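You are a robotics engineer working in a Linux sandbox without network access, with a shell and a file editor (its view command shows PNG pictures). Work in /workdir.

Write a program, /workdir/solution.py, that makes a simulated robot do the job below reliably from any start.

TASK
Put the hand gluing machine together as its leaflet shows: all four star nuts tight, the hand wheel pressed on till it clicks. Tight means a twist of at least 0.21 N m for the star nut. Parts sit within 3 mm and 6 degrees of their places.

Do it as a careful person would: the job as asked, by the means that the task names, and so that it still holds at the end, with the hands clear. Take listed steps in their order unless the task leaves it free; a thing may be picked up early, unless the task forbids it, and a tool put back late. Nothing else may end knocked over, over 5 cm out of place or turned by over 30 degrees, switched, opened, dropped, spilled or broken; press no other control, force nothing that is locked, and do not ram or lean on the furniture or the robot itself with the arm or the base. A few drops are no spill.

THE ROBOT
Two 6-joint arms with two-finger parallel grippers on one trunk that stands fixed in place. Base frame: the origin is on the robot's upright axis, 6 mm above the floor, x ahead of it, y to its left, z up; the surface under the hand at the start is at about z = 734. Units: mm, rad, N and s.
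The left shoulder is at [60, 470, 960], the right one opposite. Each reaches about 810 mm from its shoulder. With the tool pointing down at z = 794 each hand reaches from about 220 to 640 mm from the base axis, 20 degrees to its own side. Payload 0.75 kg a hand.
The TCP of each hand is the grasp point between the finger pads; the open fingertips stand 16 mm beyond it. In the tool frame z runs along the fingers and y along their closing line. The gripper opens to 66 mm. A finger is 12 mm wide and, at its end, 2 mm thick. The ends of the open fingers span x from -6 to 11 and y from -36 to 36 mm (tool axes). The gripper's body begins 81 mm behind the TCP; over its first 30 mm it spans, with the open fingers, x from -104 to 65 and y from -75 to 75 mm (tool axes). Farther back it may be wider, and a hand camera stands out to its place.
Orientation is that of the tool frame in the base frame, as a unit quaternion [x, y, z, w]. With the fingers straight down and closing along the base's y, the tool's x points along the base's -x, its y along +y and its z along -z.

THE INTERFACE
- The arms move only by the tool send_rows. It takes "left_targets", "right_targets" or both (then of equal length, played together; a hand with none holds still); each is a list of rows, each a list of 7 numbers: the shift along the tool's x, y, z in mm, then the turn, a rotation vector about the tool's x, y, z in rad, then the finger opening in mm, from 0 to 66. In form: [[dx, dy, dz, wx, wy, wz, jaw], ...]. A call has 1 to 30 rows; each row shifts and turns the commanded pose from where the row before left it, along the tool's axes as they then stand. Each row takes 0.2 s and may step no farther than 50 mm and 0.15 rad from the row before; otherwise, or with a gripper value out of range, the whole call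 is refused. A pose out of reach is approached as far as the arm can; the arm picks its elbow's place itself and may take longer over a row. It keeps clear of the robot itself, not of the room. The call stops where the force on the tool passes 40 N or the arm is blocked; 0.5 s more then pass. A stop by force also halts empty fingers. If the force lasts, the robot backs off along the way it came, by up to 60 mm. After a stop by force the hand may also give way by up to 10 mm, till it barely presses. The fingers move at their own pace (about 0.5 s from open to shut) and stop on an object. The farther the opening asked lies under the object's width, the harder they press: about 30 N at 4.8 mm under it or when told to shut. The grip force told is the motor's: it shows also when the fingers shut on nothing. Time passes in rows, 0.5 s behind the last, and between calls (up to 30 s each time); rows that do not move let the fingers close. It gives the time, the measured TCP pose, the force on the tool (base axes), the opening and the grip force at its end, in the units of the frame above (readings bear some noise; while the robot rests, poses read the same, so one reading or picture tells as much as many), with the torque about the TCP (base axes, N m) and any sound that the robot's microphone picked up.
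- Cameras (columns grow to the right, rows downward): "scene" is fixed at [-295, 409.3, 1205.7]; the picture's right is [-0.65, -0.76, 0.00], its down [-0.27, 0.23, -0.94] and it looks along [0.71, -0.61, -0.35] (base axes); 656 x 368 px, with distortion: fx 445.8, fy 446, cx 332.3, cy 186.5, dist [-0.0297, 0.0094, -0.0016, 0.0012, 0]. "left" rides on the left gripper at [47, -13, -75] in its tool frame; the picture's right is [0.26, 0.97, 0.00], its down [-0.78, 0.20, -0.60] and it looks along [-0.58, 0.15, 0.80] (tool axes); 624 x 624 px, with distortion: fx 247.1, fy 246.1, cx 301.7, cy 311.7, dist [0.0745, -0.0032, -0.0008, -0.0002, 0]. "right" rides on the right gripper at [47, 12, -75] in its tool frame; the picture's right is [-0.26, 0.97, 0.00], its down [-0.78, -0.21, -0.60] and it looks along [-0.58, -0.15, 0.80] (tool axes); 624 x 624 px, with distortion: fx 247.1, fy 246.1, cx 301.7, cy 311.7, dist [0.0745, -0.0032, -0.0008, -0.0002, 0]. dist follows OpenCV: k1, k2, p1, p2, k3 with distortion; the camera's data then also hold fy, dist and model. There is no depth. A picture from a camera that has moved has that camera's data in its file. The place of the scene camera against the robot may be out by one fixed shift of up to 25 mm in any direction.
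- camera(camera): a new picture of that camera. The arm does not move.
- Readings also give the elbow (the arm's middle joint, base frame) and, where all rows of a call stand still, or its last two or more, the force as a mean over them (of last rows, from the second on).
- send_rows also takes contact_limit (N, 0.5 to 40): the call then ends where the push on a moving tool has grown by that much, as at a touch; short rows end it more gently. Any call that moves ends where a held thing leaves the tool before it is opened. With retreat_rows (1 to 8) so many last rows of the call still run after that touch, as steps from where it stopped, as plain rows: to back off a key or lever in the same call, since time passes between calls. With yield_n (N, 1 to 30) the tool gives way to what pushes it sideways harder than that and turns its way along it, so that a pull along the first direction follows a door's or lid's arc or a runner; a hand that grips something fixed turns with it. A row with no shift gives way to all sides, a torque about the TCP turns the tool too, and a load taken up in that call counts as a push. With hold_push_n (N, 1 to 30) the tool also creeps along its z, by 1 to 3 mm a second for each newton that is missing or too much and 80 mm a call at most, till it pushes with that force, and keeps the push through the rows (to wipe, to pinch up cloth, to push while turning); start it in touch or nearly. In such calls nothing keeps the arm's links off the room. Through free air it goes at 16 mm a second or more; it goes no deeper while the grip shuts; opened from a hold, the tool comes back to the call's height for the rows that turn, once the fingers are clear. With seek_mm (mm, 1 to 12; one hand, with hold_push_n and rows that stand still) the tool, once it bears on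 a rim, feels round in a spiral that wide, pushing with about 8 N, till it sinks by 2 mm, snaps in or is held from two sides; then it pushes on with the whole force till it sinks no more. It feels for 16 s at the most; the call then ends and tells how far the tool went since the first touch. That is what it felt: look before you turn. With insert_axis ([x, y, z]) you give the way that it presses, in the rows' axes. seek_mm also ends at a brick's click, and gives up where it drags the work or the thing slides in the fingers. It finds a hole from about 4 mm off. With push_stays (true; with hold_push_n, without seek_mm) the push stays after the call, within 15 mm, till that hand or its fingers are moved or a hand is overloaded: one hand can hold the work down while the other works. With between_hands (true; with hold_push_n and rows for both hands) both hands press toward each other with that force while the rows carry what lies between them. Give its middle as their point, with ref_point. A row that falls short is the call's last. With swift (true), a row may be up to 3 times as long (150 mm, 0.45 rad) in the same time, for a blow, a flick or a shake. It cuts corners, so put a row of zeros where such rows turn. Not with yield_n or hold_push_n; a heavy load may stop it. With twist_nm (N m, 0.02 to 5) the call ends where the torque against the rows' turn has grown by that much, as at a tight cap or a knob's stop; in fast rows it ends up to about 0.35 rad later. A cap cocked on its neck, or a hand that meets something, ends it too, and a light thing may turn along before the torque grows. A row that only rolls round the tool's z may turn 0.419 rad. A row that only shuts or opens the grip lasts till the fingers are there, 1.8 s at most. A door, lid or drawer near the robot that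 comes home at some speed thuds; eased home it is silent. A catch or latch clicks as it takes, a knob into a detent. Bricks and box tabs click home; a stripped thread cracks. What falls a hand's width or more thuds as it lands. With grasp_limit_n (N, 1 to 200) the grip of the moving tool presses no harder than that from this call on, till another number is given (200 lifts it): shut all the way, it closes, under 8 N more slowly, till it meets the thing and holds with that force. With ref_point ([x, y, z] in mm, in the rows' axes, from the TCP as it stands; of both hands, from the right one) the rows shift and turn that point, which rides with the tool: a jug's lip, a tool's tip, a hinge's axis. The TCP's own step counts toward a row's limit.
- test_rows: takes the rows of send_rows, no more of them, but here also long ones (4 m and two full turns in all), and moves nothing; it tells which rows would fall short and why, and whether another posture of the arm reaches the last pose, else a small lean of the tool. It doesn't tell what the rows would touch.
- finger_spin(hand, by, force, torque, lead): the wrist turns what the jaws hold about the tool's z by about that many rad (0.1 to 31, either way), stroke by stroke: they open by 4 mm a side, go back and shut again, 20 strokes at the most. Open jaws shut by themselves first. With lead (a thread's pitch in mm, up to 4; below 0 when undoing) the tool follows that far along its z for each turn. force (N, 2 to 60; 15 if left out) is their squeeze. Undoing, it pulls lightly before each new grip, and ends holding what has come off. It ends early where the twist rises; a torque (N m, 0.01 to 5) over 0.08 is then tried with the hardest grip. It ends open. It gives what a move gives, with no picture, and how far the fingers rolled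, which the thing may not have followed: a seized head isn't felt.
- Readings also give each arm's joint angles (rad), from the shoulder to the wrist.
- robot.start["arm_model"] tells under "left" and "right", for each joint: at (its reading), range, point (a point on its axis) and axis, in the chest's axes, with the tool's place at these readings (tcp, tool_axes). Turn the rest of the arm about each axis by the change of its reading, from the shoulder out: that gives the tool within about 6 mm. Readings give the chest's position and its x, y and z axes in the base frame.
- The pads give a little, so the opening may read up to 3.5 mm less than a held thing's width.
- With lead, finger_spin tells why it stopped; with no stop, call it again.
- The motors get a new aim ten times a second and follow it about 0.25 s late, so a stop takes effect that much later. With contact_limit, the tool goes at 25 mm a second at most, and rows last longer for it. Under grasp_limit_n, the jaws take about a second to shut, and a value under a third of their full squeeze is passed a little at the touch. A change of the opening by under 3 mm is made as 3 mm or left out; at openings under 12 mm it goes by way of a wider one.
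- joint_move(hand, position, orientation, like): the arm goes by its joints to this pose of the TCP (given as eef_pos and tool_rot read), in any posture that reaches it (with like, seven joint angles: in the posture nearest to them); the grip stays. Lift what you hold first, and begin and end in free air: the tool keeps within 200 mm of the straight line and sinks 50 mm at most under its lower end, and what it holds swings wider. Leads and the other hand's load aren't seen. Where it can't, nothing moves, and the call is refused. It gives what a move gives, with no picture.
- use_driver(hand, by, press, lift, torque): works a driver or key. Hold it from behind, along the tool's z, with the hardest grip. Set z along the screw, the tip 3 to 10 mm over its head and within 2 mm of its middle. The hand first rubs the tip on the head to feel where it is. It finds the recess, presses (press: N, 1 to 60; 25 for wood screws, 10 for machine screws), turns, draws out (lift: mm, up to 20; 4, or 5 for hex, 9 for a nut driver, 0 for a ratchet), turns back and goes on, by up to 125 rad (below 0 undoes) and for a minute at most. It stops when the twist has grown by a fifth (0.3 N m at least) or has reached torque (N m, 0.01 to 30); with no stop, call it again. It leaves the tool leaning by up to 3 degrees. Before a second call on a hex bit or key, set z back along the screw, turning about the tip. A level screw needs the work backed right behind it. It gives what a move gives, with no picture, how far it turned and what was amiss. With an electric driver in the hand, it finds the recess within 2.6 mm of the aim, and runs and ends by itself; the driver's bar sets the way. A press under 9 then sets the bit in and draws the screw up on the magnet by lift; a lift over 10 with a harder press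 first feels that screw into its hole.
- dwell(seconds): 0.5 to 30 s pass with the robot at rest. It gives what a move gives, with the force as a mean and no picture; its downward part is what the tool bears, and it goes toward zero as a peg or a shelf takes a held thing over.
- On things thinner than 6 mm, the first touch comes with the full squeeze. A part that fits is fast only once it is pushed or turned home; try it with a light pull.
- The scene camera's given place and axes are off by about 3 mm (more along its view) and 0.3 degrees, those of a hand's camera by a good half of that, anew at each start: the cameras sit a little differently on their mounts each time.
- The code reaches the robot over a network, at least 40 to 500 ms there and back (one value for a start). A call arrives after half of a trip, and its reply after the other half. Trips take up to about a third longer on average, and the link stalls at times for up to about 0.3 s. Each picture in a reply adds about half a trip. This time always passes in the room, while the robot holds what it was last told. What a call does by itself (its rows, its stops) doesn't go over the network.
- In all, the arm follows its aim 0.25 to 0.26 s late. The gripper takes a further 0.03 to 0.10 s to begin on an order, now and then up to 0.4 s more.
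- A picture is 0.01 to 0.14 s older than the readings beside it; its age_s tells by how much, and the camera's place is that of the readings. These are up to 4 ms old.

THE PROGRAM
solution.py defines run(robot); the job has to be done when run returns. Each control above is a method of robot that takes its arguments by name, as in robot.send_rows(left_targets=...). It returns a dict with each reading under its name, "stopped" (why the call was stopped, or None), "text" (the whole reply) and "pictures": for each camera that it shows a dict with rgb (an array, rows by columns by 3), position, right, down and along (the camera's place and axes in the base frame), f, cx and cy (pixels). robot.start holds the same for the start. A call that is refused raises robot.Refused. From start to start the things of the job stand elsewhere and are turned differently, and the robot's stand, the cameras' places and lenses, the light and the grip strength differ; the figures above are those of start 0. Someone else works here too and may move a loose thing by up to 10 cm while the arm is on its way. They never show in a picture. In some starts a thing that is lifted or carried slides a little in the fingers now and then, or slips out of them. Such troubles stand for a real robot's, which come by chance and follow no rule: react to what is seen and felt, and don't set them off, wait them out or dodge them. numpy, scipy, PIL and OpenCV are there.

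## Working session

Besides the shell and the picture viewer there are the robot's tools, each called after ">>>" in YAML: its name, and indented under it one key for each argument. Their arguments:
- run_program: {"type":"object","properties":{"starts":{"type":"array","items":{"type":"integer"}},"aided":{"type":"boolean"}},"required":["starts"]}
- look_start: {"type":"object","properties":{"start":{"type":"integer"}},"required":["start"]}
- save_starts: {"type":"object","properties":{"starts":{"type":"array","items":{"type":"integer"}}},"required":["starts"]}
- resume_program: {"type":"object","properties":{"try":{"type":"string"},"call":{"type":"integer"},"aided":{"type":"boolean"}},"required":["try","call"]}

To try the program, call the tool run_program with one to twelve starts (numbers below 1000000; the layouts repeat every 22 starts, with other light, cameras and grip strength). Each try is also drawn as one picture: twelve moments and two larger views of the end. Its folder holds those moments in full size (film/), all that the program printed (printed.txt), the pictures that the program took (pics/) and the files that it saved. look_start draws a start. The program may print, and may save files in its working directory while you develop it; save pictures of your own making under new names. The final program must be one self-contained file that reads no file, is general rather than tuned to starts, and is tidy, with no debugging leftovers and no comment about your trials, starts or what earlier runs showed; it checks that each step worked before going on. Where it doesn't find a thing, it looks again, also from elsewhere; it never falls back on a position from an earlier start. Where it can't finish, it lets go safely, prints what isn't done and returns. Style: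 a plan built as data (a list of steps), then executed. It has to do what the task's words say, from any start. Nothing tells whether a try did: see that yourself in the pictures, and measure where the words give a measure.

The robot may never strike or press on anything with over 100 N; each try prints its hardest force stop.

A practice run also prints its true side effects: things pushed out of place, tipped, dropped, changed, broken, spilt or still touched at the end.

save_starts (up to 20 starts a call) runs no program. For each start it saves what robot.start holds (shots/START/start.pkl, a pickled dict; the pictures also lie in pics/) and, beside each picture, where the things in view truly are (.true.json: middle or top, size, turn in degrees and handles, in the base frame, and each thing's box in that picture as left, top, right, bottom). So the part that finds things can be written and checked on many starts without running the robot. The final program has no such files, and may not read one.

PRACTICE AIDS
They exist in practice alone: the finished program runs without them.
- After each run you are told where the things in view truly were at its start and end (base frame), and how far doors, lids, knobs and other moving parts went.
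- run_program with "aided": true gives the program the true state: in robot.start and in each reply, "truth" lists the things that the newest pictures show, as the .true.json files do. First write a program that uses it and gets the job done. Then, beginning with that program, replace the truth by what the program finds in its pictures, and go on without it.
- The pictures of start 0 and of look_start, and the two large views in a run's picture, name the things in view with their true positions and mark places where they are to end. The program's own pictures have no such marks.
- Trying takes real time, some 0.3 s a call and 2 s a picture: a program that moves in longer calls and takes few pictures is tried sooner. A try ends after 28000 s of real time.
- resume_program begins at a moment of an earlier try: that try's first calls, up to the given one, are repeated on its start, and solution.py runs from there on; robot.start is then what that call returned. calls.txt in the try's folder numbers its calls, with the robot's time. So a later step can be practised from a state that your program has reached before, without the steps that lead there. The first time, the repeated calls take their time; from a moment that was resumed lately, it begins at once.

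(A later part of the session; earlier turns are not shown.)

```bash
cd /workdir && ls && cat solution.py && wc -l src/*.py && cat dev/l.sh
```

```text
dev
old
pics
runs
shots
solution.py
src
start0
import sys; sys.path[:0]=['/workdir/dev']
from devrun import *
import i_job
def run(robot):
    def hook(step):
        D.job=i_job.HOOK[0];snap(step)
    i_job.HOOK[1]=hook
    i_job.run(setup(robot))
   239 src/a_base.py
   242 src/b_geom.py
   140 src/c_arm.py
    74 src/d_calib.py
   166 src/e_models.py
   338 src/f_find.py
   440 src/g_plan.py
   328 src/h_work.py
   284 src/i_job.py
  2251 total
# l.sh run start from to [pattern] [width]
awk -v a=$3 -v b=$4 '$1>=a && $1<=b' /workdir/runs/$(printf %03d $1)_*start$2/log.txt | grep -E "${5:-.}" | sed 's/; the commanded pose.*measured one//; s/  */ /g; s/\[ /[/g; s/ \]/]/g' | cut -c1-${6:-150}
```

```bash
cd /workdir && cat src/h_work.py
```

```text
from g_plan import *
# ---------------------------------------------------------------- handling parts

def show(*a):  #DEV
    for f in SHOW: f(*a)  #DEV
SHOW = []  #DEV
def mm(v): return v * [1, 1, 1, 1 / DEG, 1 / DEG, 1 / DEG]  #DEV
PADS = np.array([3.5, 0, 9])                        # the middle of the finger pads, in the tool's axes
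SNUG = np.array([2, 0.7, 2, 0.015, 0.06, 0.015])    # the slack in the pose of a part that is pinched squarely,
SLID = np.array([7, 0.7, 7, 0.02, 0.35, 0.02])      # of one that has slid in the fingers,
ASKEW = np.array([6, 2, 6, 0.3, 0.3, 0.4])          # and of one that is held anyhow
LEAD = 0.2                  # how far a nut sinks per rad
NOTCH = np.pi / NUT.folds   # the turn after which the fingers fit a nut again
TIGHT = 0.39                # the twist, as read with the wrist's friction, that leaves a nut well over 0.21 N m


class Worker(Arm):
    """An arm that picks parts up, measures them in its fingers, puts them in place and drives them home."""

    def __init__(self, robot, name):
        super().__init__(robot, name)
        self.bench = None
        self.load = None        # the part in the fingers,
        self.held = np.eye(4)   # its pose in the tool's axes,
        self.hold_width = 0.0   # and the opening at which it was last seen there
        self.way_out = []       # at a seat, the load's poses from that seat back into free air

    def travel(self, tool):
        """Takes the hand, with what it holds, over everything to a pose."""
        points = hand_points(max(self.width, self.opening) + 3)
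        if self.load:
            points = np.vstack([points, apply(self.held, thinned(self.load.kind.shape.cloud, 8))])
        goal, room = self.chain.inverse(tool)
        if room < -0.2:
            raise Trouble(f"the {self.name} arm does not reach")
        if abs(goal - self.goal).max() > 0.02:
            across, down = route(self.chain, self.bench.terrain(), self.goal, goal, points)
            self.regain_aim()
            self.follow(self.paced(across, 38), rest=1)
            if len(down) > 1:
                self.follow(self.paced(down, 22), rest=1)

    def relax(self, rest=0):
        """Stops pressing on whatever the hand touches."""
        with contextlib.suppress(Stopped):
            self.follow([self.angles], free=False, rest=rest)

    def rise(self, height):
        self.follow(self.paced([self.angles, raised(self.chain, self.angles, height, leaning=True)], 12))

    def hold(self):
        """The present hold on the part, as the only one of a set of grasps."""
        return Grasps(inv(self.held)[None], np.array([self.width]), np.zeros(1))

    def holding(self):
        """Whether the fingers still have their load: they have hardly moved, or nothing else is near them."""
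        alone = self.bench.terrain().clearance(self.tool[None], hand_points(self.width))[0] >= 8
        return self.width > min(self.hold_width / 2, 2) and (alone or abs(self.width - self.hold_width) < 3)

    def tool_for(self, place):
        """The tool's pose that has the held part at a pose in free air, or as nearly as the arm reaches."""
        return self.chain.leaning(place @ inv(self.held))

    def measure(self, thing, pictures):
        """Refines the pose of a loose part."""
        shape = thing.kind.shape
        slack = np.array([6, 6, 2, 0.01, 0.01, 0.15])
        place, score = fit(shape, thing.pose, pictures, slack, screens=self.bench.screens(thing), reach=4)
        log("   measure", thing.kind.name, mm(difference(place, thing.pose)), "%.2f" % score)  #DEV
        show("measure", pictures[-1], [(shape, place)], score)  #DEV
        if score < thing.kind.proof:
            raise self.bench.lose(thing, "is not where it was")
        thing.pose = place

    def measure_load(self, picture, slack=SLID):
        """Finds the pose of the part in the fingers, also where it has slid; returns whether it was seen."""
        kind, axes, screens = self.load.kind, picture.tool @ pose(PADS), self.bench.screens()
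        shape, prior = kind.shape, picture.tool @ self.held
        guesses = scattered(shape, np.array([prior] * 3000), slack, axes, np.random.default_rng(0))
        guesses = [prior, *guesses[:5], *self.bench.likeliest(kind, [picture], guesses, slack / np.repeat([7, 0.35], 3), axes)[:5]]
        fits = [fit(shape, prior, [picture], SNUG, axes, screens), best_fit(shape, guesses, [picture], slack, axes, screens, prior=prior)]
        snug, slid = (support(shape, found, [picture], screens) for found in fits)
        place, score = fits[int(slid > 1.12 * snug and fits[1][1] > fits[0][1] + 0.02)]
        log("   in hand", mm(difference(inv(picture.tool) @ place, self.held)), "%.2f" % score, "WIDE %.2f" % fits[0][1] if score != fits[0][1] else "")  #DEV
        show("inhand", picture, [(shape, place)], score)  #DEV
        if score < 0.6:
            self.send([], 2)
        if not self.holding():
            raise Trouble(f"the {kind.name} has slipped out of the fingers")
        if score > 0.42:
            self.held, self.hold_width = inv(picture.tool) @ place, self.width
        return score > 0.42

    def sighted_frame(self, picture, frame, point):
        """The machine's frame as this arm sees it from near a point of it."""
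        screens = self.bench.screens()[1:] + ([(self.load.kind.shape, picture.tool @ self.held)] if self.load else [])
        slack = np.array([3, 3, 3, 0.005, 0.005, 0.005])
        place, score = fit(FRAME, frame, [picture], slack, frame @ pose(point), screens)
        log("   frame", mm(difference(inv(frame) @ place @ pose(point), pose(point))), "%.2f" % score)  #DEV
        show("frame", picture, [(FRAME, place)] + screens[-1:], score)  #DEV
        return place if score > 0.3 else frame

    def close_in(self, move):
        """Brings the open fingers round a part under the camera's eye."""
        thing, grasp, width = move.thing, move.grasp.tools, move.grasp.widths
        thing.pose = move.origin
        tool = thing.pose @ grasp
        roomy = self.bench.terrain(thing).clearance(tool[None], hand_points(width + 18))[0] >= 5
        self.opening = min(width + (18 if roomy and abs(tool[2, 1]) < 0.1 else PICK_SPARE), OPEN)
        rim = apply(thing.pose, thing.kind.shape.corners)[:, 2].max() - apply(tool, hand_points(self.opening))[:, 2].min()
        above = (min(rim, 25) + 4) * Z
        self.travel(shifted(tool, above + 20 * Z))
        pictures = [self.picture()]
        self.measure(thing, pictures)
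        self.line(shifted(thing.pose @ grasp, above))
        self.measure(thing, pictures + [self.picture()])
        tool = thing.pose @ grasp
        self.settle(shifted(tool, above), PADS, (1.5, 1.5, 3))
        self.line(tool, 10)
        self.settle(tool, PADS, (1, 1, 1.2), 3)

    def pick(self, move):
        """Pinches a part and lifts it clear."""
        thing, grasp = move.thing, move.grasp
        self.close_in(move)
        slip = difference(inv(thing.pose @ grasp.tools) @ self.tool, np.eye(4))
        self.shut(thing.kind.grip)
        log("   gripped", self.width, grasp.widths, mm(slip))  #DEV
        if not (self.width > 4 if grasp.rough else max(grasp.widths - 4.5, 1) < self.width < grasp.widths + 3):
            raise self.bench.lose(thing, "was missed by the fingers")
        self.bench.things.remove(thing)
        self.load, self.hold_width, thing.clicked, self.sounds = thing, self.width, False, ""
        self.held = inv(grasp.tools @ pose(slip[:3] * [1, 0, 1], slip[3:] * Y))
        if grasp.rough:
            self.held = shifted(self.held, -Y * apply(self.held, thing.kind.shape.middle) * (thing.kind is not BAR))
        self.line(shifted(self.tool, 35 * Z), 10)
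        self.measure_load(self.picture(), ASKEW if grasp.rough else SLID)

    def let_go(self, place, spare, height):
        """Leaves the held part at a pose, and lifts the hand."""
        self.load.pose = place
        self.bench.things.append(self.load)
        self.load, self.way_out = None, []
        self.relax()
        self.open(self.width + spare)
        self.rise(height)

    def back_off(self):
        """After trouble, frees the hand and lifts it."""
        self.relax(rest=3)
        way_out, self.way_out = self.way_out, []
        if self.load and not self.holding():
            self.load.pose = way_out[0] if way_out else self.tool @ self.held
            self.bench.missing.append(self.load)
            self.load = None
        if not self.load and not self.opening:
            self.open(self.width + PICK_SPARE)
        for place in way_out[1:] if self.load else ():
            self.line(self.tool_for(place), 8, free=False)
        self.rise(30)

    def advance(self, target, way, speed=5):
        """Moves the held part to a pose against `way`; returns by how much something keeps it back."""
        self.line(target @ inv(self.held), speed, free=False)
        lag = self.miss()[:3] @ way
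        if lag < 2:
            self.learn()
        return lag

    def set_down(self, move):
        """Sets the held part down on the bench."""
        thing = self.load
        self.travel(shifted(move.target, 35 * Z) @ inv(self.held))
        self.measure_load(self.picture())
        above = shifted(move.target, 6 * Z) @ inv(self.held)
        self.line(above)
        self.settle(above, self.held[:3, 3], (2, 2, 2))
        for depth in (1, 4, 7):
            if self.advance(shifted(move.target, -depth * Z), Z) > 1.5:
                break
        self.let_go(shifted(move.target, difference(self.tool @ self.held, move.target)[:3] * [1, 1, 0]), PICK_SPARE + 3, 45)
        self.measure(thing, [self.picture()])

    def line_up(self, move):
        """Brings the held part just before the mouth of its seat; returns the seat as seen from this arm."""
        frame, step = self.bench.frame, move.step
        seat, way, aside = inv(frame) @ move.target, np.array(step.way), step.aside * X
        stops = [step.start * way + aside, max(step.entry + 12, move.mouth + 4) * way + aside, (move.mouth + 4) * way]
        self.travel(self.tool_for(frame @ shifted(seat, stops[0])))
        for ahead in (stops, []):
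            picture = self.picture()
            if not (self.measure_load(picture) and self.can_place(move)):
                raise Trouble(f"the {step.kind.name} has slid too far in the fingers")
            frame = self.sighted_frame(picture, frame, step.seat + step.entry * way)
            self.way_out = [frame @ shifted(seat, stop) for stop in (step.drops[0] * way, *stops[::-1])]
            for stop in ahead:
                self.line(self.tool_for(frame @ shifted(seat, stop)), 12)
        return frame @ seat

    def can_place(self, move):
        """Whether the hand, holding the part as it does now, still has reach and room to put it in its place."""
        slide = norm(apply(self.held @ move.grasp.tools, HAND_CORNERS) - HAND_CORNERS).max()
        last = shifted(move.target, move.drop * (self.bench.way(move.step) if move.step else Z))[None]
        return slide < 9 or holds(self.chain, self.bench.terrain(), last, self.hold(), RELEASE_SPARE, Z).min() < move.cost + 4

    def insert(self, move, target):
        """Feeds the held part in till it can be let go, feeling round for the way where it sticks."""
        def height():
            return (apply(self.tool, self.held[:3, 3]) - target[:3, 3]) @ way

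        step, way, end = move.step, self.bench.way(move.step), move.drop
        across = np.linalg.svd(way[None])[2][1:]
        for n, radius in enumerate([0, *np.linspace(1.2, 3.5, 11)]):
            nudged = shifted(target, radius * np.array([np.cos(2.4 * n), np.sin(2.4 * n)]) @ across)
            if height() > step.entry - 3.5:
                poised = shifted(nudged, np.clip(height(), move.mouth + 2, move.mouth + 4) * way)
                self.settle(poised @ inv(self.held), self.held[:3, 3], 0.6 + 1.4 * abs(way))
            lag, gain = 2 * (n > 0), np.inf
            for k in range(20):
                if height() < end + 1.2 or (lag > 3.5 and gain < 1.5):
                    break
                before, stride = height(), 16 if k and lag < 2 else 7.5
                lag = self.advance(shifted(nudged, max(before - stride, end - 2.5) * way), way, stride / 2)
                gain = before - height()
                log("    insert %d" % n, "lag %.1f at %.1f" % (lag, height()), mm(difference(inv(target) @ self.tool @ self.held, np.eye(4))))  #DEV
            if height() < (end + 2.2 if n < 3 else max(end + 4, step.caught)):
                return
        raise Trouble(f"the {step.kind.name} stuck on its way in")

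    def put_in(self, move):
        """Feeds the held part into its seat and lets go."""
        step, target = move.step, self.line_up(move)
        self.insert(move, target)
        if step.play < 2 or move.drop > step.entry - 3:
            self.settle(shifted(target, max(move.drop, 1) * Z) @ inv(self.held), self.held[:3, 3], (0.8, 0.7, 1.5), 4)
        self.listen(move.thing)
        self.let_go(shifted(move.target, step.drops[0] * self.bench.way(step)), move.grasp.widths - self.width + RELEASE_SPARE, 30)

    def screw(self, move):
        """Runs a nut down its stud, stroke by stroke, and tightens it."""
        def posture(angle, height):
            return self.chain.inverse(shifted(seat, height * Z) @ pose(turn=-angle * Z) @ move.grasp.tools)[0]

        def stroke(first, last, height, sinking=0.0):
            shares = np.linspace(0, 1, int(abs(last - first) / 0.28) + 2)[1:]
            return [posture(first + share * (last - first), max(height - share * sinking, -1.5)) for share in shares]

        self.close_in(move)
        seat = pose(move.thing.pose[:3, 3] - move.drop * Z, heading(move.thing.pose[:3, 0]) * Z)
        first, last = self.sweep(posture, move.thing)
        angle, height, wanted = 0.0, move.drop, TIGHT
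        while height > -move.step.drops[0]:
            self.shut(15 if height > 0 else FULL_GRIP)
            if self.width < move.grasp.widths - 6:
                raise Trouble("the fingers missed the star nut")
            before, turn, twist = self.tool, last - angle, 0.0
            try:
                self.follow(stroke(angle, last, height - 2, LEAD * turn), free=False, twist_nm=0.15)
            except Stopped:
                turn = wrap(-heading((self.tool @ inv(before))[:3, 0]) - 2.9) + 2.9
                twist = self.tighten(seat)
            log("   turn done %.1f h %.1f twist %.2f" % (turn, height, twist), self.reply[self.name + "_wrist_torque"], self.width)  #DEV
            self.relax()
            self.open(TURNING_OPENING)
            if twist > wanted:
                move.thing.pose = move.target
                return self.rise(30)
            height, wanted = height - LEAD * max(turn, 1), wanted - 0.03 * (twist > 0.27)
            self.follow(stroke(angle + turn, first, max(height, 0.5)))
            self.settle(self.chain.forward(posture(first, max(height, 0.5))), inv(move.grasp.tools)[:3, 3], (1.6, 1.6, 2), 3)
            angle = first
        raise Trouble("the star nut did not come tight")

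    def sweep(self, posture, nut):
        """The angles between which the hand can turn a nut, with room left at the end to tighten it."""
        angles = np.arange(-26, 27) * NOTCH / 2
        q = np.array([posture(angle, 2) for angle in angles])
        fine = np.isfinite(ease(self.chain, self.chain.forward(q), self.bench.table)[1])
        fine &= self.bench.terrain(nut).arm_clearance(self.chain, q, hand_points(TURNING_OPENING)) > 0
        fine[26] = True
        joined = fine[1:] & fine[:-1] & (abs(np.diff(q, axis=0)).max(1) < 0.8)
        back, forth = np.cumprod(joined[25::-1]).sum(), np.cumprod(joined[26:]).sum()
        log("   sweep", back, forth)  #DEV
        if back // 2 * 2 + forth < 3:
            raise Trouble("the hand cannot turn the star nut")
        return -(back // 2) * NOTCH, (forth - 1) * NOTCH / 2

    def tighten(self, seat):
        """Twists the held nut on in small steps with the full grip; returns the twist that was reached."""
        self.shut()
        tool, axis, twists, reached = self.tool, pose(seat[:3, 3]), [0.0], 0.0
        with contextlib.suppress(Stopped):
            for angle in 0.035 * np.arange(1, 16):
                self.follow([self.chain.inverse(axis @ pose(turn=-angle * Z) @ inv(axis) @ tool)[0]], free=False)
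                twists.append(self.reply[self.name + "_wrist_torque"][2])
                reached = max(reached, np.mean(twists[-2:]))
                log("   tighten %.2f twist %.2f lag %.0f" % (angle, twists[-1], self.miss()[5] * 1e3), self.width)  #DEV
                runs_free, slips = angle > 0.15 and max(twists) < 0.2, twists[-1] < reached - 0.12
                if reached > TIGHT or runs_free or slips or self.angles[5] * self.chain.sign > 2.99:
                    break
        return reached

    def listen(self, thing):
        """Notes whether the wheel has clicked home."""
        thing.clicked |= thing.kind is WHEEL and ("snap" in self.sounds or "click" in self.sounds)
        self.sounds = ""

    def press(self, move):
        """Pushes the wheel along its shaft with the fingertips, harder and harder till it clicks."""
        thing, way = move.thing, self.bench.way(move.step)
        self.opening, self.sounds = move.grasp.widths, ""
        self.travel(shifted(move.origin, 14 * way) @ move.grasp.tools)
        tool = self.sighted_frame(self.picture(), self.bench.frame, move.step.seat) @ inv(self.bench.frame) @ move.target @ move.grasp.tools
        self.line(shifted(tool, (move.drop + 4) * way))
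        self.settle(shifted(tool, (move.drop + 4) * way), PADS, (1.5, 1.5, 1.5), 3)
        with contextlib.suppress(Stopped):
            for depth in range(0, 56, 4):
                if thing.clicked or norm(difference(self.tool @ pose(PADS), tool @ pose(PADS))[:3] - move.drop / 2 * way) > 15:
                    break
                self.line(shifted(tool, -depth * way), 6, free=False)
                self.listen(thing)
                log("   press", depth, inv(self.bench.frame)[:3, :3] @ difference(self.tool @ pose(PADS), tool @ pose(PADS))[:3], self.reply[self.name + "_force"], thing.clicked)  #DEV
        self.relax()
        self.line(shifted(tool, (move.drop + 14) * way))
        self.rise(35)
        if not thing.clicked:
            raise Trouble("the hand wheel did not click")
        thing.pose = move.target
```

```bash
cd /workdir && cat src/i_job.py
```

```text
from h_work import *
# ---------------------------------------------------------------- the job

SURVEY = {  # places of the hand, with yaw, pitch and roll in degrees
    "left": [(300, 150, 1030, 135, -45, -15), (450, 250, 1030, 165, -30, 0), (450, 250, 1030, 180, -30, 15),
             (400, 50, 980, -165, -45, -15), (350, 200, 980, -90, -15, 15), (450, -50, 980, -75, 30, 15),
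             (400, -50, 980, 105, -30, 0), (300, 200, 980, 0, -15, -30), (450, 300, 1030, 15, 0, -30)],
    "right": [(450, -400, 980, -75, -15, 30), (450, -250, 980, -105, -45, 0), (450, -100, 980, -75, 30, 15),
              (450, -500, 1000, 180, -30, -15), (400, -650, 980, -165, -45, 15), (350, -500, 1030, -135, -45, 15),
              (300, -650, 980, -150, -45, -15), (350, -600, 980, 15, -30, 0), (250, -650, 1030, -15, 30, 30),
              (400, -650, 980, 105, -15, -30), (450, -150, 980, 120, -15, 0), (400, 0, 980, -150, -45, -15),
              (250, -200, 1030, -165, -45, 15), (300, -300, 980, 135, -30, -30), (300, -500, 980, 90, -45, 0)],
}


class Job:
    """Chooses and makes the moves that the steps need, with whichever arm is better placed."""

    def __init__(self, robot):
        self.workers = {worker.chain: worker for worker in (Worker(robot, name) for name in SURVEY)}
        self.rng = np.random.default_rng(0)
        self.mishaps = Trouble, ValueError, robot.Refused
        self.bench = None
        self.steps = list(PLAN)     # those still to be done
        self.worker = None          # the arm that moved last
        self.failed = []            # the moves of this step that went wrong

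    def survey(self):
        """Pictures of the whole bench from high above it, by one arm after the other."""
        def go(worker, tool, rest):
            worker.follow(worker.paced(np.linspace(worker.goal, worker.nominal.inverse(tool)[0], 12), 38), rest=rest)

        pictures = []
        for worker, other in itertools.permutations(self.workers.values()):
            go(other, parked(other.chain), 0)
            for view in np.array(SURVEY[worker.name]):
                go(worker, pose(view[:3], pointing_down(*view[3:] * DEG)), 3)
                pictures.append(worker.picture())
        return pictures

    def prepare(self):
        pictures = self.survey()
        self.bench = Bench(list(self.workers), pictures)
        for worker in self.workers.values():
            worker.bench = self.bench
            worker.read(worker.reply)
        self.bench.take_stock(pictures)

    def call(self, chain):
        """The arm that is to work next, once the other one is out of its way."""
        for other in self.workers.values():
            if other.chain is not chain and norm(difference(other.tool, parked(other.chain))[:3]) > 30:
                self.worker = other
                other.travel(parked(other.chain))
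        self.worker = self.workers[chain]
        return self.worker

    def look_at(self, point, count, but=None):
        """So many pictures of a point from different sides, by the arm that is better placed."""
        _, chain, tools = min((viewpoints(self.bench, chain, point, count, self.rng, but) for chain in self.workers),
                              key=operator.itemgetter(0))
        worker, pictures = self.call(chain), []
        for tool in tools:
            worker.travel(tool)
            if worker.opening < OPEN:
                worker.open(OPEN)
            pictures.append(worker.picture())
        return pictures

    def search(self, thing):
        """Looks for a part round where it was last seen, then all over the bench, and once more closely at what it finds."""
        bench, proof = self.bench, max(thing.kind.proof, 0.48)
        spots = grid((300, -600), (600, 301), 225.0, bench.table + 20).reshape(-1, 3)
        last = thing.middle - max(bench.terrain().rise(thing.middle[None], 13)[0] - 20, 0) * Z
        for spot in [last, *sorted(spots, key=lambda spot: norm(spot - last))]:
            place, score = bench.find_again(thing, self.look_at(spot, 5), spot, self.rng)
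            found = Thing(thing.kind, place, clicked=thing.clicked)
            log("SEARCH", thing.kind.name, spot, found.middle, place[2, :3] * 10, "%.2f %.2f" % (score, bench.ev))  #DEV
            if score > proof - 0.1 and (score < proof + 0.12 or norm(found.middle - spot) > 110):
                found.pose, score = bench.find_again(found, self.look_at(found.middle, 4), found.middle, self.rng)
                log("SEARCH2", found.middle, found.pose[2, :3] * 10, "%.2f %.2f" % (score, bench.ev))  #DEV
            if score > proof:
                return found
        raise Trouble(f"the {thing.kind.name} was not found")

    def needs(self, thing):
        """For each arm, the costs of fitting a part in the next step that takes its kind."""
        step = next(step for step in self.steps if step.kind is thing.kind)
        return {chain: seat_costs(chain, self.bench, thing, step) for chain in self.workers}

    def wary(self, ways):
        """Makes those ways of taking hold of a part cost more that are like one that has failed."""
        for picks, move in itertools.product(ways, self.failed):
            if move.chain is picks.chain and move.thing is picks.thing:
                picks.costs += 1.5 * likeness(move.thing.kind.turns[:, None] @ picks.grasps.tools, move.grasp.tools).max(0)
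        return ways

    def picks(self, thing):
        return self.wary(picks_of(self.workers, self.bench.terrain(thing), thing))

    def staged(self, ways, avoid=None):
        needs = {chain: costs.min((0, 1)) for chain, costs in self.needs(ways[0].thing).items()}
        return staging(self.bench, ways, needs, self.rng, avoid)

    def clearing(self, tool, width, thing):
        """The best move that takes a loose part other than this one from where the hand is to be."""
        hand = hand_shape(min(width + PICK_SPARE, OPEN))
        others = [other for other in self.bench.loose() if other is not thing
                  and hand.distance(apply(inv(tool) @ other.pose, other.kind.shape.cloud)).min() < 4]
        return min((self.staged(self.picks(other), tool[:3, 3]) for other in others), key=COST, default=NO_MOVE)

    def fetching(self, ways):
        """The best move that brings a part to a handier place, or first takes a neighbour out of its way."""
        thing, cost = ways[0].thing, min(map(COST, ways))
        if cost > AWKWARD:
            best = min(picks_of(self.workers, self.bench.bare_terrain(PLAN[:-len(self.steps)]), thing), key=COST)
            if best.cost + 3 < cost:
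                origin, grasp = np.unravel_index(best.costs.argmin(), best.costs.shape)
                move = self.clearing(best.origins[origin] @ best.grasps.tools[grasp], best.grasps.widths[grasp], thing)
                if move.cost < cost + 8:
                    return move
        return self.staged(ways)

    def shut_in(self):
        """The loose parts that would be much harder to get at when their turn has come."""
        def cost(steps):
            return min(map(COST, picks_of(self.workers, self.bench.bare_terrain(steps), thing)))

        for thing in self.bench.loose():
            later = cost(PLAN[:max(n for n, step in enumerate(PLAN) if step.kind is thing.kind)])
            if later > AWKWARD and later > cost(PLAN[:-len(self.steps)]) + 1:
                yield thing

    def choose(self, step):
        """The best next move for a step: one that fits its part, or one that prepares for that."""
        bench = self.bench
        for thing in self.shut_in() if step.shuts_in else ():
            if np.isfinite((move := self.fetching(self.picks(thing))).cost):
                return move
        things = list(filter(bench.on_machine, bench.loose(step.kind))) or bench.loose(step.kind)
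        ways = sorted((self.picks(thing) for thing in things), key=lambda ways: min(map(COST, ways)))
        seats = self.needs(ways[0][0].thing)
        targets = np.array([bench.seat(step) @ step.kind.turns] * len(step.drops))
        move, drop = min((picks.best_move(seats[picks.chain], targets) for picks in itertools.chain(*ways)
                          if not picks.grasps.rough), key=lambda pair: pair[0].cost)
        move.drop, move.step = step.drops[drop], step
        detour = 2 if step.kind.rolls < 3 else 6
        least = min(map(COST, ways[0])) + min(costs.min() for costs in seats.values())
        if move.cost >= min(least + detour + 1, 2 * AWKWARD):
            other = self.fetching(ways[0])
            if other.cost + detour < move.cost:
                return other
        return move

    def put_away(self, worker):
        """Sets down what an arm holds, as it holds it."""
        thing = worker.load
        thing.pose = worker.tool @ worker.held
        picks = Picks(worker.chain, thing, worker.hold(), thing.pose[None], np.zeros((1, 1)))
        move = self.staged([picks])
        worker.set_down(feasible(move if np.isfinite(move.cost) else unloading(self.bench, picks, self.rng)))

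    def make(self, move):
        """Picks a part up and puts it where the move says."""
        worker = self.call(move.chain)
        log("MOVE", move.thing.kind.name, move.step and move.step.where, worker.name, "cost %.1f" % move.cost, "drop", move.drop, "rough" * move.grasp.rough, mm(difference(move.grasp.tools, pose(turn=pointing_down(0)))), "t", worker.reply["t"])  #DEV
        self.failed.append(move)
        worker.pick(move)
        if move.grasp.rough or not worker.can_place(move):
            self.put_away(worker)
        elif move.step:
            worker.put_in(move)
        else:
            worker.set_down(move)
        self.failed.pop()

    def check_seat(self, thing, step, home):
        """Makes sure by pictures, if need be from several sides, that a part sits in its seat."""
        bench, kind, expected, pictures = self.bench, thing.kind, thing.pose, []
        slack = np.array([3, 3, 5, 0.05, 0.05 if kind.rolls < 20 else 1e-4, 0.05])
        spins = [pose(turn=n * np.pi / 3 / len(kind.turns) * np.array(step.way)) for n in range(6 if step.drive else 1)]
        shifts = np.arange(0, step.entry + 8, 4) - bench.misfit(thing, step)[:3] @ step.way
        for look in (lambda: [self.worker.picture()], lambda: self.look_at(apply(expected, kind.shape.middle), 3, thing)):
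            for picture in look():
                picture.place(bench.frame @ inv(self.worker.sighted_frame(picture, bench.frame, step.seat)))
                pictures.append(picture)
            guesses = [shifted(expected, shift * bench.way(step)) @ spin
                       for shift in (shifts if len(pictures) > 1 or step.drive else [0]) for spin in spins]
            thing.pose, score = best_fit(kind.shape, guesses, pictures, slack, expected, bench.screens(thing))
            log("   SEAT", kind.name, mm(bench.misfit(thing, step)), "%.2f" % score)  #DEV
            show("seat", pictures[-1], [(kind.shape, thing.pose)], score)  #DEV
            if score > kind.proof and bench.sits(thing, step, home):
                return
        if score > kind.proof:
            raise Trouble(f"the {kind.name} does not sit right")
        thing.pose = expected
        raise bench.lose(thing, "is not in its seat")

    def drive_home(self, thing, step):
        """Screws or presses a part home that has been put in the mouth of its seat."""
        picks = min(self.wary([drives(chain, self.bench, thing, step) for chain in self.workers]), key=COST)
        seat, grasp = np.unravel_index(picks.costs.argmin(), picks.costs.shape)
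        seat, height = picks.origins[seat], self.bench.misfit(thing, step)[:3] @ step.way
        move = Move(picks.cost, picks.chain, thing, picks.grasps[grasp], shifted(seat, height * self.bench.way(step)), seat, height, step)
        log("DRIVE", thing.kind.name, self.workers[move.chain].name, "cost %.1f" % move.cost, "drop %.1f" % move.drop, mm(difference(move.grasp.tools, pose(turn=pointing_down(0)))))  #DEV
        self.failed.append(feasible(move))
        getattr(self.call(move.chain), step.drive)(move)

    def progress(self, step):
        """Does the next thing that a step needs; returns whether the step is done."""
        bench = self.bench
        if not bench.loose(step.kind):
            bench.things.append(self.search(Thing(step.kind, bench.frame)))
        snap(step)  #DEV
        for thing in bench.loose(step.kind):
            if bench.sits(thing, step, home=False):
                self.check_seat(thing, step, home=thing.clicked)
                if step.drive and not thing.clicked:
                    self.drive_home(thing, step)
                    self.check_seat(thing, step, home=True)
                thing.pose, thing.fitted = bench.seat(step), True
                return True
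        self.make(feasible(self.choose(step)))
        return False

    def recover(self):
        """Gets back to empty hands and known parts."""
        self.worker.back_off()
        if self.worker.load:
            self.worker.measure_load(self.worker.picture(), ASKEW)
            self.put_away(self.worker)
        while self.bench.missing:
            self.bench.things.append(self.search(self.bench.missing[0]))
            self.bench.missing.pop(0)

    def carry_out(self, step):
        """Makes moves till the step's part sits in its seat."""
        self.failed, troubles, troubled = [], 0, False
        for _ in range(40):
            try:
                if troubled:
                    self.recover()
                    troubled = False
                if self.progress(step):
                    return
            except self.mishaps as trouble:
                print(f"{step.kind.name} {step.where}: {trouble}")
                log("TROUBLE", trouble); isinstance(trouble, Trouble) or __import__("traceback").print_exc()  #DEV
                troubles, troubled = troubles + 1, True
                if troubles > 9:
                    break
        raise Trouble("too many tries")

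    def clear_away(self):
        """Lets go of anything that is still held, and takes both hands away from the work."""
        for worker in sorted(self.workers.values(), key=lambda worker: worker is not self.worker):
            for attempt in range(4):
                with contextlib.suppress(*self.mishaps):
                    if attempt or (self.steps and worker is self.worker):
                        worker.back_off()
                    if worker.load:
                        self.put_away(worker)
                    worker.travel(parked(worker.chain))
                    break


def run(robot):
    job = Job(robot)
    HOOK[0] = job  #DEV
    try:
        job.prepare()
        while job.steps:
            job.carry_out(job.steps[0])
            job.steps.pop(0)
    except job.mishaps as trouble:
        print("Stopping:", trouble)
    if job.bench:
        job.clear_away()
    for step in job.steps:
        print(f"Not done: {step.kind.name} {step.where}")
    if not job.steps:
        print("The machine is put together.")
HOOK = [None, None]  #DEV
def snap(step): HOOK[1] and HOOK[1](step)  #DEV
```

```bash
cd /workdir && cat src/a_base.py src/c_arm.py
```

```text
"""Puts the hand gluing machine together, step by step as its leaflet shows.

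The arms first calibrate themselves on their own pictures.  Every thing is then found and
measured by fitting a model of it to the pictures, and the steps of PLAN are carried out,
each one checked before the next begins.  Units: mm, rad, N, s.
"""
import contextlib
import functools
import itertools
import operator
from dataclasses import dataclass

import cv2
import numpy as np
from scipy.ndimage import gaussian_filter
from scipy.spatial import ConvexHull
from scipy.spatial.transform import Rotation

X, Y, Z = np.eye(3)
DEG = np.pi / 180
OPEN = 66.0
FULL_GRIP = 200


LOG = [False]  #DEV
def log(*a):  #DEV
    if LOG[0]: print(*a, flush=True)  #DEV
class Trouble(Exception):
    """Something did not go as planned; the step may be tried again."""


# ---------------------------------------------------------------- poses

def rot(vector):
    return Rotation.from_rotvec(np.array(vector, float)).as_matrix()


def rotvec(matrix):
    return Rotation.from_matrix(matrix[..., :3, :3].copy()).as_rotvec()


def pose(place=(0, 0, 0), turn=(0, 0, 0)):
    """A 4 x 4 pose from a place and a rotation vector or matrix."""
    turn = np.asarray(turn, float)
    result = np.eye(4)
    result[:3, :3] = turn if turn.ndim == 2 else rot(turn)
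    result[:3, 3] = place
    return result


def inv(a):
    return np.linalg.inv(a)


def apply(a, points):
    return np.asarray(points) @ a[:3, :3].T + a[:3, 3]


def norm(v):
    return np.sqrt(np.einsum("...i,...i", v, v))


def unit(v):
    return v / np.maximum(norm(v), 1e-9)[..., None]


def swing(a, b):
    """The shortest turn that takes unit vector a to b."""
    return rot(unit(np.cross(a + [1e-7, 2e-7, 3e-7], b)) * np.arccos(np.clip(a @ b, -1, 1)))


def shifted(a, by):
    return pose(by) @ a


def heading(v):
    return np.arctan2(v[..., 1], v[..., 0])


def wrap(angle):
    return (angle + np.pi) % (2 * np.pi) - np.pi


def between(a, b, share):
    """The pose that share of the way from a to b."""
    return pose(a[:3, 3] + share * (b[:3, 3] - a[:3, 3]), a[:3, :3] @ rot(share * rotvec(inv(a) @ b)))


def difference(a, b):
    """The shift and the turn that take pose b to pose a, in the axes that both are given in."""
    return np.concatenate([a[..., :3, 3] - b[:3, 3], rotvec(a[..., :3, :3] @ b[:3, :3].T)], -1)


def pointing_down(yaw, pitch=0.0, roll=0.0):
    """Tool axes: fingers down, turned by yaw, then swung forward by pitch and sideways by roll."""
    return rot(yaw * Z) @ rot(-pitch * Y) @ rot(roll * X) @ np.diag([-1.0, 1, -1])


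# ---------------------------------------------------------------- kinematics

class Chain:
    """One arm's joints and camera, corrected by the errors that calibration finds."""

    JOINTS = [0, 1, 3, 4, 5, 6]

    def __init__(self, start, name):
        model = start["arm_model"][name]
        points = np.array(model["point"])
        self.sign = np.sign(model["axis"][0][2])
        self.shoulder = points[1] + np.round(start["chest position"])
        self.upper, self.fore = norm(points[3] - points[1]), norm(points[5] - points[3])
        self.hand = norm(model["tcp"] - points[5])
        self.crank = model["at"][3] - np.arccos(unit(points[3] - points[1]) @ unit(points[5] - points[3]))
        self.range = np.array(model["range"])[self.JOINTS]
        self.mount = inv(read_tool(start, name)) @ read_camera(start["pictures"][name])
        self.correct(np.zeros(18))

    def correct(self, errors):
        """Takes the six joints' offsets, then shift and turn of the camera, then those of the arm's foot."""
        self.errors, self.offset = errors, errors[:6]
        self.camera = shifted(self.mount, errors[6:9]) @ pose(turn=errors[9:12])
        self.foot = pose(self.shoulder + errors[12:15], errors[15:])

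    def links(self, q):
        """Elbow, wrist and tool pose for joint readings q (one set or many)."""
        q = (q + self.offset)[..., None]
        waist = self.foot[:3, :3] @ rot(self.sign * q[..., 0, :] * Z)
        elbow = self.foot[:3, 3] + self.upper * (waist @ rot((q[..., 1, :] + self.crank) * Y))[..., 2]
        axes = waist @ rot((q[..., 1, :] + q[..., 2, :]) * Y)
        wrist = elbow + self.fore * axes[..., 2]
        axes = axes @ rot(self.sign * q[..., 3, :] * Z) @ rot(q[..., 4, :] * Y) @ rot(self.sign * q[..., 5, :] * Z)
        tool = np.zeros(axes.shape[:-2] + (4, 4))
        tool[..., :3, :3], tool[..., :3, 3], tool[..., 3, 3] = axes, wrist + self.hand * axes[..., 2], 1
        return elbow, wrist, tool

    def forward(self, q):
        return self.links(q)[2]

    def slopes(self, q, point):
        """The pose of a point of the tool, and how it shifts and turns with each joint."""
        place, *moved = self.forward(q + 1e-5 * np.eye(7, 6, -1)) @ pose(point)
        return place, difference(np.array(moved), place).T * 1e5

    def leaning(self, tool):
        """The tool's pose, leaned as far as it takes to bring the wrist within the arm's reach."""
        reach, longest = tool[:3, 3] - self.foot[:3, 3], 0.984 * (self.upper + self.fore)
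        allowed = np.arccos(np.clip((reach @ reach + self.hand ** 2 - longest ** 2) / (2 * norm(reach) * self.hand), -1, 1))
        lean = max(np.arccos(tool[:3, 2] @ unit(reach)) - allowed, 0)
        return pose(tool[:3, 3], rot(lean * unit(np.cross(tool[:3, 2], reach))) @ tool[:3, :3])

    def inverse(self, tool):
        """Joint readings for tool poses (one or many), and the room left to the nearest limit (rad)."""
        tool = inv(self.foot) @ tool
        reach = tool[..., :3, 3] - self.hand * tool[..., :3, 2]
        cosine = (norm(reach) ** 2 - self.upper ** 2 - self.fore ** 2) / (2 * self.upper * self.fore)
        bend = np.arccos(np.clip(cosine, -1, 1))
        lean = np.arctan2(norm(reach[..., :2]), reach[..., 2])
        lean = lean - np.arctan2(self.fore * np.sin(bend), self.upper + self.fore * np.cos(bend))
        waist = heading(reach)
        arm = rot(waist[..., None] * Z) @ rot((lean + bend)[..., None] * Y)
        w = np.swapaxes(arm, -1, -2) @ tool[..., :3, :3]
        q = np.stack([self.sign * waist, lean - self.crank, bend + self.crank,
                      self.sign * np.arctan2(w[..., 1, 2], w[..., 0, 2]), np.arccos(np.clip(w[..., 2, 2], -1, 1)),
                      self.sign * np.arctan2(w[..., 2, 1], -w[..., 2, 0])], -1) - self.offset
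        room = (np.minimum(q - self.range[:, 0], self.range[:, 1] - q) - [0.08, 0.025, 0.08, 0.08, 0.08, 0.15]).min(-1)
        flexion = q[..., 4] + min(self.offset[4], 0)
        return q, np.min([room, bend - 0.36, flexion - 0.13, 1.75 - abs(q[..., 3]), 1.9 - abs(waist)], axis=0)


def read_tool(reply, name):
    return pose(reply[name + "_eef_pos"], Rotation.from_quat(reply[name + "_tool_rot"]).as_matrix())


# ---------------------------------------------------------------- pictures

def read_camera(data):
    axes = np.column_stack([data["right"], data["down"], data["along"]])
    return pose(data["position"], Rotation.from_matrix(axes).as_matrix())


class Picture:
    """A hand camera's picture, with the posture and the opening at which it was taken."""

    TONES = 20 * np.sqrt(np.arange(256, dtype=np.float32) + 10)

    def __init__(self, data, chain, angles, opening):
        self.rgb = np.ascontiguousarray(data["rgb"])
        self.focal, self.middle = np.array([data["f"], data["fy"]]), np.array([data["cx"], data["cy"]])
        self.dist = np.array(data["dist"], float)
        self.chain, self.angles, self.opening = chain, angles, opening
        self.place()

    def place(self, correction=np.eye(4)):
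        self.tool = correction @ self.chain.forward(self.angles)
        self.pose = self.tool @ self.chain.camera
        self.eye = self.pose[:3, 3]

    def project(self, points):
        """Pixels of points; those far out of view come out at (-99, -99)."""
        local = (points - self.eye) @ self.pose[:3, :3]
        depth = np.maximum(local[..., 2], 1e-3)
        x, y = local[..., 0] / depth, local[..., 1] / depth
        k1, k2, p1, p2 = self.dist[:4]
        r = x * x + y * y
        gain = 1 + r * (k1 + r * k2)
        pixels = np.stack([x * gain + 2 * p1 * x * y + p2 * (r + 2 * x * x),
                           y * gain + 2 * p2 * x * y + p1 * (r + 2 * y * y)], -1) * self.focal + self.middle
        return np.where((r < 4)[..., None], pixels, -99)

    def inside(self, pixels, border=3):
        return ((pixels > border) & (pixels < np.array(self.rgb.shape[1::-1]) - 1 - border)).all(-1)

    def gradients(self, pixels):
        """Colour gradients along columns and rows at an array of pixels, with dark tones stretched."""
        low = np.clip(pixels[:, [0, -1]].min((0, 1)) - 4, 0, np.array(self.rgb.shape[1::-1]) - 8).astype(int)
        high = np.maximum(pixels[:, [0, -1]].max((0, 1)) + 6, low + 8).astype(int)
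        tones = cv2.GaussianBlur(cv2.LUT(self.rgb[low[1]:high[1], low[0]:high[0]], self.TONES), (0, 0), 0.6)
        return [sample(cv2.Scharr(tones, -1, dx, 1 - dx, scale=1 / 32), pixels - low) for dx in (1, 0)]

    def edge_distances(self):
        """For each of eight directions, how far each pixel lies from the nearest edge that runs that way."""
        tones = cv2.GaussianBlur(cv2.LUT(self.rgb, self.TONES), (0, 0), 0.8)
        gx, gy = (cv2.Scharr(tones, -1, dx, 1 - dx) for dx in (1, 0))
        plain = cv2.Canny(gx.astype(np.int16), gy.astype(np.int16), 70, 150, L2gradient=True) == 0
        twice = np.arctan2(-2 * (gx * gy).sum(-1), (gy ** 2 - gx ** 2).sum(-1))
        return np.array([cv2.distanceTransform(np.uint8(plain | (np.cos(twice - k * np.pi / 4) < 0.7)), cv2.DIST_L2, 3)
                         for k in range(8)])

    def rays(self, pixels):
        """Unit directions of pixels in the camera's own axes."""
        matrix = np.array([[self.focal[0], 0, self.middle[0]], [0, self.focal[1], self.middle[1]], [0, 0, 1]])
        flat = cv2.undistortPointsIter(np.array(pixels, float).reshape(-1, 1, 2), matrix, self.dist,
                                       None, None, (cv2.TERM_CRITERIA_COUNT, 30, 0))[:, 0]
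        return unit(np.column_stack([flat, np.ones(len(flat))]))


def sample(image, pixels):
    """The image's values at a two-dimensional array of pixels."""
    return cv2.remap(image, pixels.astype(np.float32), None, cv2.INTER_LINEAR)
from b_geom import *
# ---------------------------------------------------------------- moving an arm

class Stopped(Trouble):
    """The robot ended a move early."""


class Arm:
    """Moves one arm along joint paths, leading each joint by what sag and friction make it trail."""

    def __init__(self, robot, name):
        self.robot, self.name = robot, name
        self.nominal, self.chain = Chain(robot.start, name), Chain(robot.start, name)
        self.aim, self.adrift = read_tool(robot.start, name), False
        self.opening, self.sounds = OPEN, ""
        self.bias, self.way = np.zeros(6), np.zeros(6)
        self.read(robot.start)
        self.goal = self.angles

    def read(self, reply):
        self.reply = reply
        rough = np.array(reply[self.name + "_joint angles"])[Chain.JOINTS]
        tool, slopes = self.nominal.slopes(rough, np.zeros(3))
        weights = np.array([20, 20, 20, 1700, 1700, 1700])
        error = difference(read_tool(reply, self.name), tool) * weights
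        self.angles = rough + np.linalg.lstsq(np.vstack([slopes * weights[:, None], 1700 * np.eye(6)]), np.r_[error, np.zeros(6)])[0]
        self.tool = self.chain.forward(self.angles)
        self.width = reply[self.name + "_grip_width"]
        self.sounds += str(reply.get("heard") or "")
        self.heard = [l for l in reply["text"].split("\n") if not l.startswith(("t:", "left_", "right_", "chest", "left joints", "right joints"))] or ""  #DEV

    def picture(self):
        data = self.robot.camera(camera=self.name)["pictures"][self.name]
        angles = self.nominal.inverse(read_camera(data) @ inv(self.chain.mount))[0]
        return Picture(data, self.chain, angles, self.width)

    def lead(self, q):
        """How far the command has to lie ahead of posture q, given the ways that the joints last moved."""
        reach = norm((self.nominal.links(q)[1] - self.nominal.shoulder)[:2])
        sag = np.array([0, reach / 25 - 2.5, 1, 4, 2, -3])
        play = np.array([0.6, 3.5 + reach / 32, 6.5, 1.2, 1, 0.8])
        return 1e-3 * (self.way * play - sag)

    def regain_aim(self):
        """In free air, makes the commanded pose known again after a stop."""
        if self.adrift:
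            self.read(self.robot.joint_move(hand=self.name, position=self.aim[:3, 3].tolist(),
                                            orientation=Rotation.from_matrix(self.aim[:3, :3]).as_quat().tolist(),
                                            like=list(self.reply[self.name + "_joint angles"])))
            self.goal, self.adrift = self.angles, False

    def send(self, aims, rest=0, **options):
        """Sends the rows that take the commanded pose through the aims, and `rest` still ones."""
        poses = [self.aim]
        for aim in aims:
            last = poses[-1]
            change = abs(difference(inv(last) @ aim, np.eye(4)))
            rolls_only = change[:5].max() < 1e-6
            count = int(max(norm(change[:3]) / 48, norm(change[3:]) / (0.41 if rolls_only else 0.145))) + 1
            poses += [between(last, aim, (n + 1) / count) for n in range(count)]
        poses += poses[-1:] * rest
        rows = [[*difference(inv(a) @ b, np.eye(4)).round(7).tolist(), float(self.opening)] for a, b in zip(poses, poses[1:])]
        for first in range(0, len(rows), 30):
            self.read(self.robot.send_rows(**{self.name + "_targets": rows[first:first + 30]}, **options))
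            if self.reply["stopped"]:
                self.aim, self.goal, self.adrift = read_tool(self.reply, self.name), self.angles, True
                log("   STOP", self.reply["stopped"], self.reply[self.name + "_force"], self.width, self.tool[:3, 3])  #DEV
                raise Stopped(f"the {self.name} arm was stopped: {self.reply['stopped']}")
        self.aim = poses[-1]

    def follow(self, path, free=True, rest=0, **options):
        """Goes through postures, a row each.  In free air it learns how far the joints end up off them."""
        aims = []
        for goal in path:
            self.way = np.clip(self.way + (goal - self.goal) / 6e-4, -1, 1)
            self.goal = goal
            aims.append(goal + self.lead(goal))
        aims = self.nominal.forward(np.clip(aims, *self.nominal.range.T))
        aims[:, :3, :3], aims[:, :3, 3] = rot(-self.bias[3:]) @ aims[:, :3, :3], aims[:, :3, 3] - self.bias[:3]
        self.send(aims, rest, **options)
        log("      >", len(path), self.miss() * [1, 1, 1, 1e3, 1e3, 1e3], "F", np.array(self.reply[self.name + "_force"]), "w", self.width, self.heard)  #DEV
        if free:
            self.learn()

    def miss(self):
        return difference(*self.nominal.forward(np.array([self.angles, self.goal])))

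    def learn(self):
        """Takes the present miss as one that later moves are to make up for."""
        limit = np.repeat([10, 0.04], 3)
        self.bias, self.goal = np.clip(self.bias + self.miss(), -limit, limit), self.angles

    def paced(self, postures, speed):
        """Rows along a chain of postures, easing in and out, at about `speed` mm a row at most."""
        postures = np.array(postures)
        tools = self.chain.forward(postures)
        turns = np.maximum(norm(rotvec(inv(tools[:-1]) @ tools[1:])), 0.7 * abs(np.diff(postures, axis=0)).max(1))
        lengths = np.r_[0, np.cumsum(np.maximum(norm(np.diff(tools[:, :3, 3], axis=0)), 280 * turns) + 1e-6)]
        count = int(lengths[-1] / speed + min(lengths[-1] / 6, 2)) + 1
        rates = np.minimum(np.minimum(np.arange(count), np.arange(count)[::-1]) + 1, 3)
        marks = np.cumsum(rates) / rates.sum() * lengths[-1]
        return np.column_stack([np.interp(marks, lengths, column) for column in postures.T])

    def line(self, target, speed=15, **options):
        """Moves the tool straight to a pose."""
        start = self.chain.forward(self.goal)
        postures = self.chain.inverse(np.array([between(start, target, share) for share in np.linspace(0, 1, 8)]))[0]
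        self.follow(self.paced(postures, speed), **options)

    def settle(self, target, point, tolerance, tries=6):
        """Nudges the joints till a point of the tool is where the target pose has it, within (x, y, z) mm.

        The shoulder and the elbow, which stick, are left alone where the other joints will do.
        """
        weights = 1 / np.r_[tolerance, [0.012 + 0.012 * min(tolerance)] * 3]
        for _ in range(tries):
            place, slopes = self.chain.slopes(self.angles, point)
            error = difference(target @ pose(point), place) * weights
            log("    settle", error / weights * [1, 1, 1, 1e3, 1e3, 1e3])  #DEV
            if norm(error[:3]) < 1 and norm(error[3:]) < 1.5:
                break
            options = []
            for held in ([], [1], [2], [1, 2]):
                used = slopes * weights[:, None]
                used[:, held] = 0
                step = np.linalg.solve(used.T @ used + 400 * np.eye(6), used.T @ error)
                options.append((norm(used @ step - error) ** 2 + (step * self.way < 0)[1:3] @ [0.4, 0.2] - 0.03 * len(held), step))
            self.follow([self.angles + min(options, key=operator.itemgetter(0))[1]])

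    def open(self, opening):
        self.opening = min(opening, OPEN)
        self.send([], 2)

    def shut(self, force=FULL_GRIP):
        """Shuts the fingers.  A thing that gives way in them can end the first call."""
        self.opening = 0
        try:
            self.send([], 2, grasp_limit_n=force)
        except Stopped:
            self.send([], 2)
```

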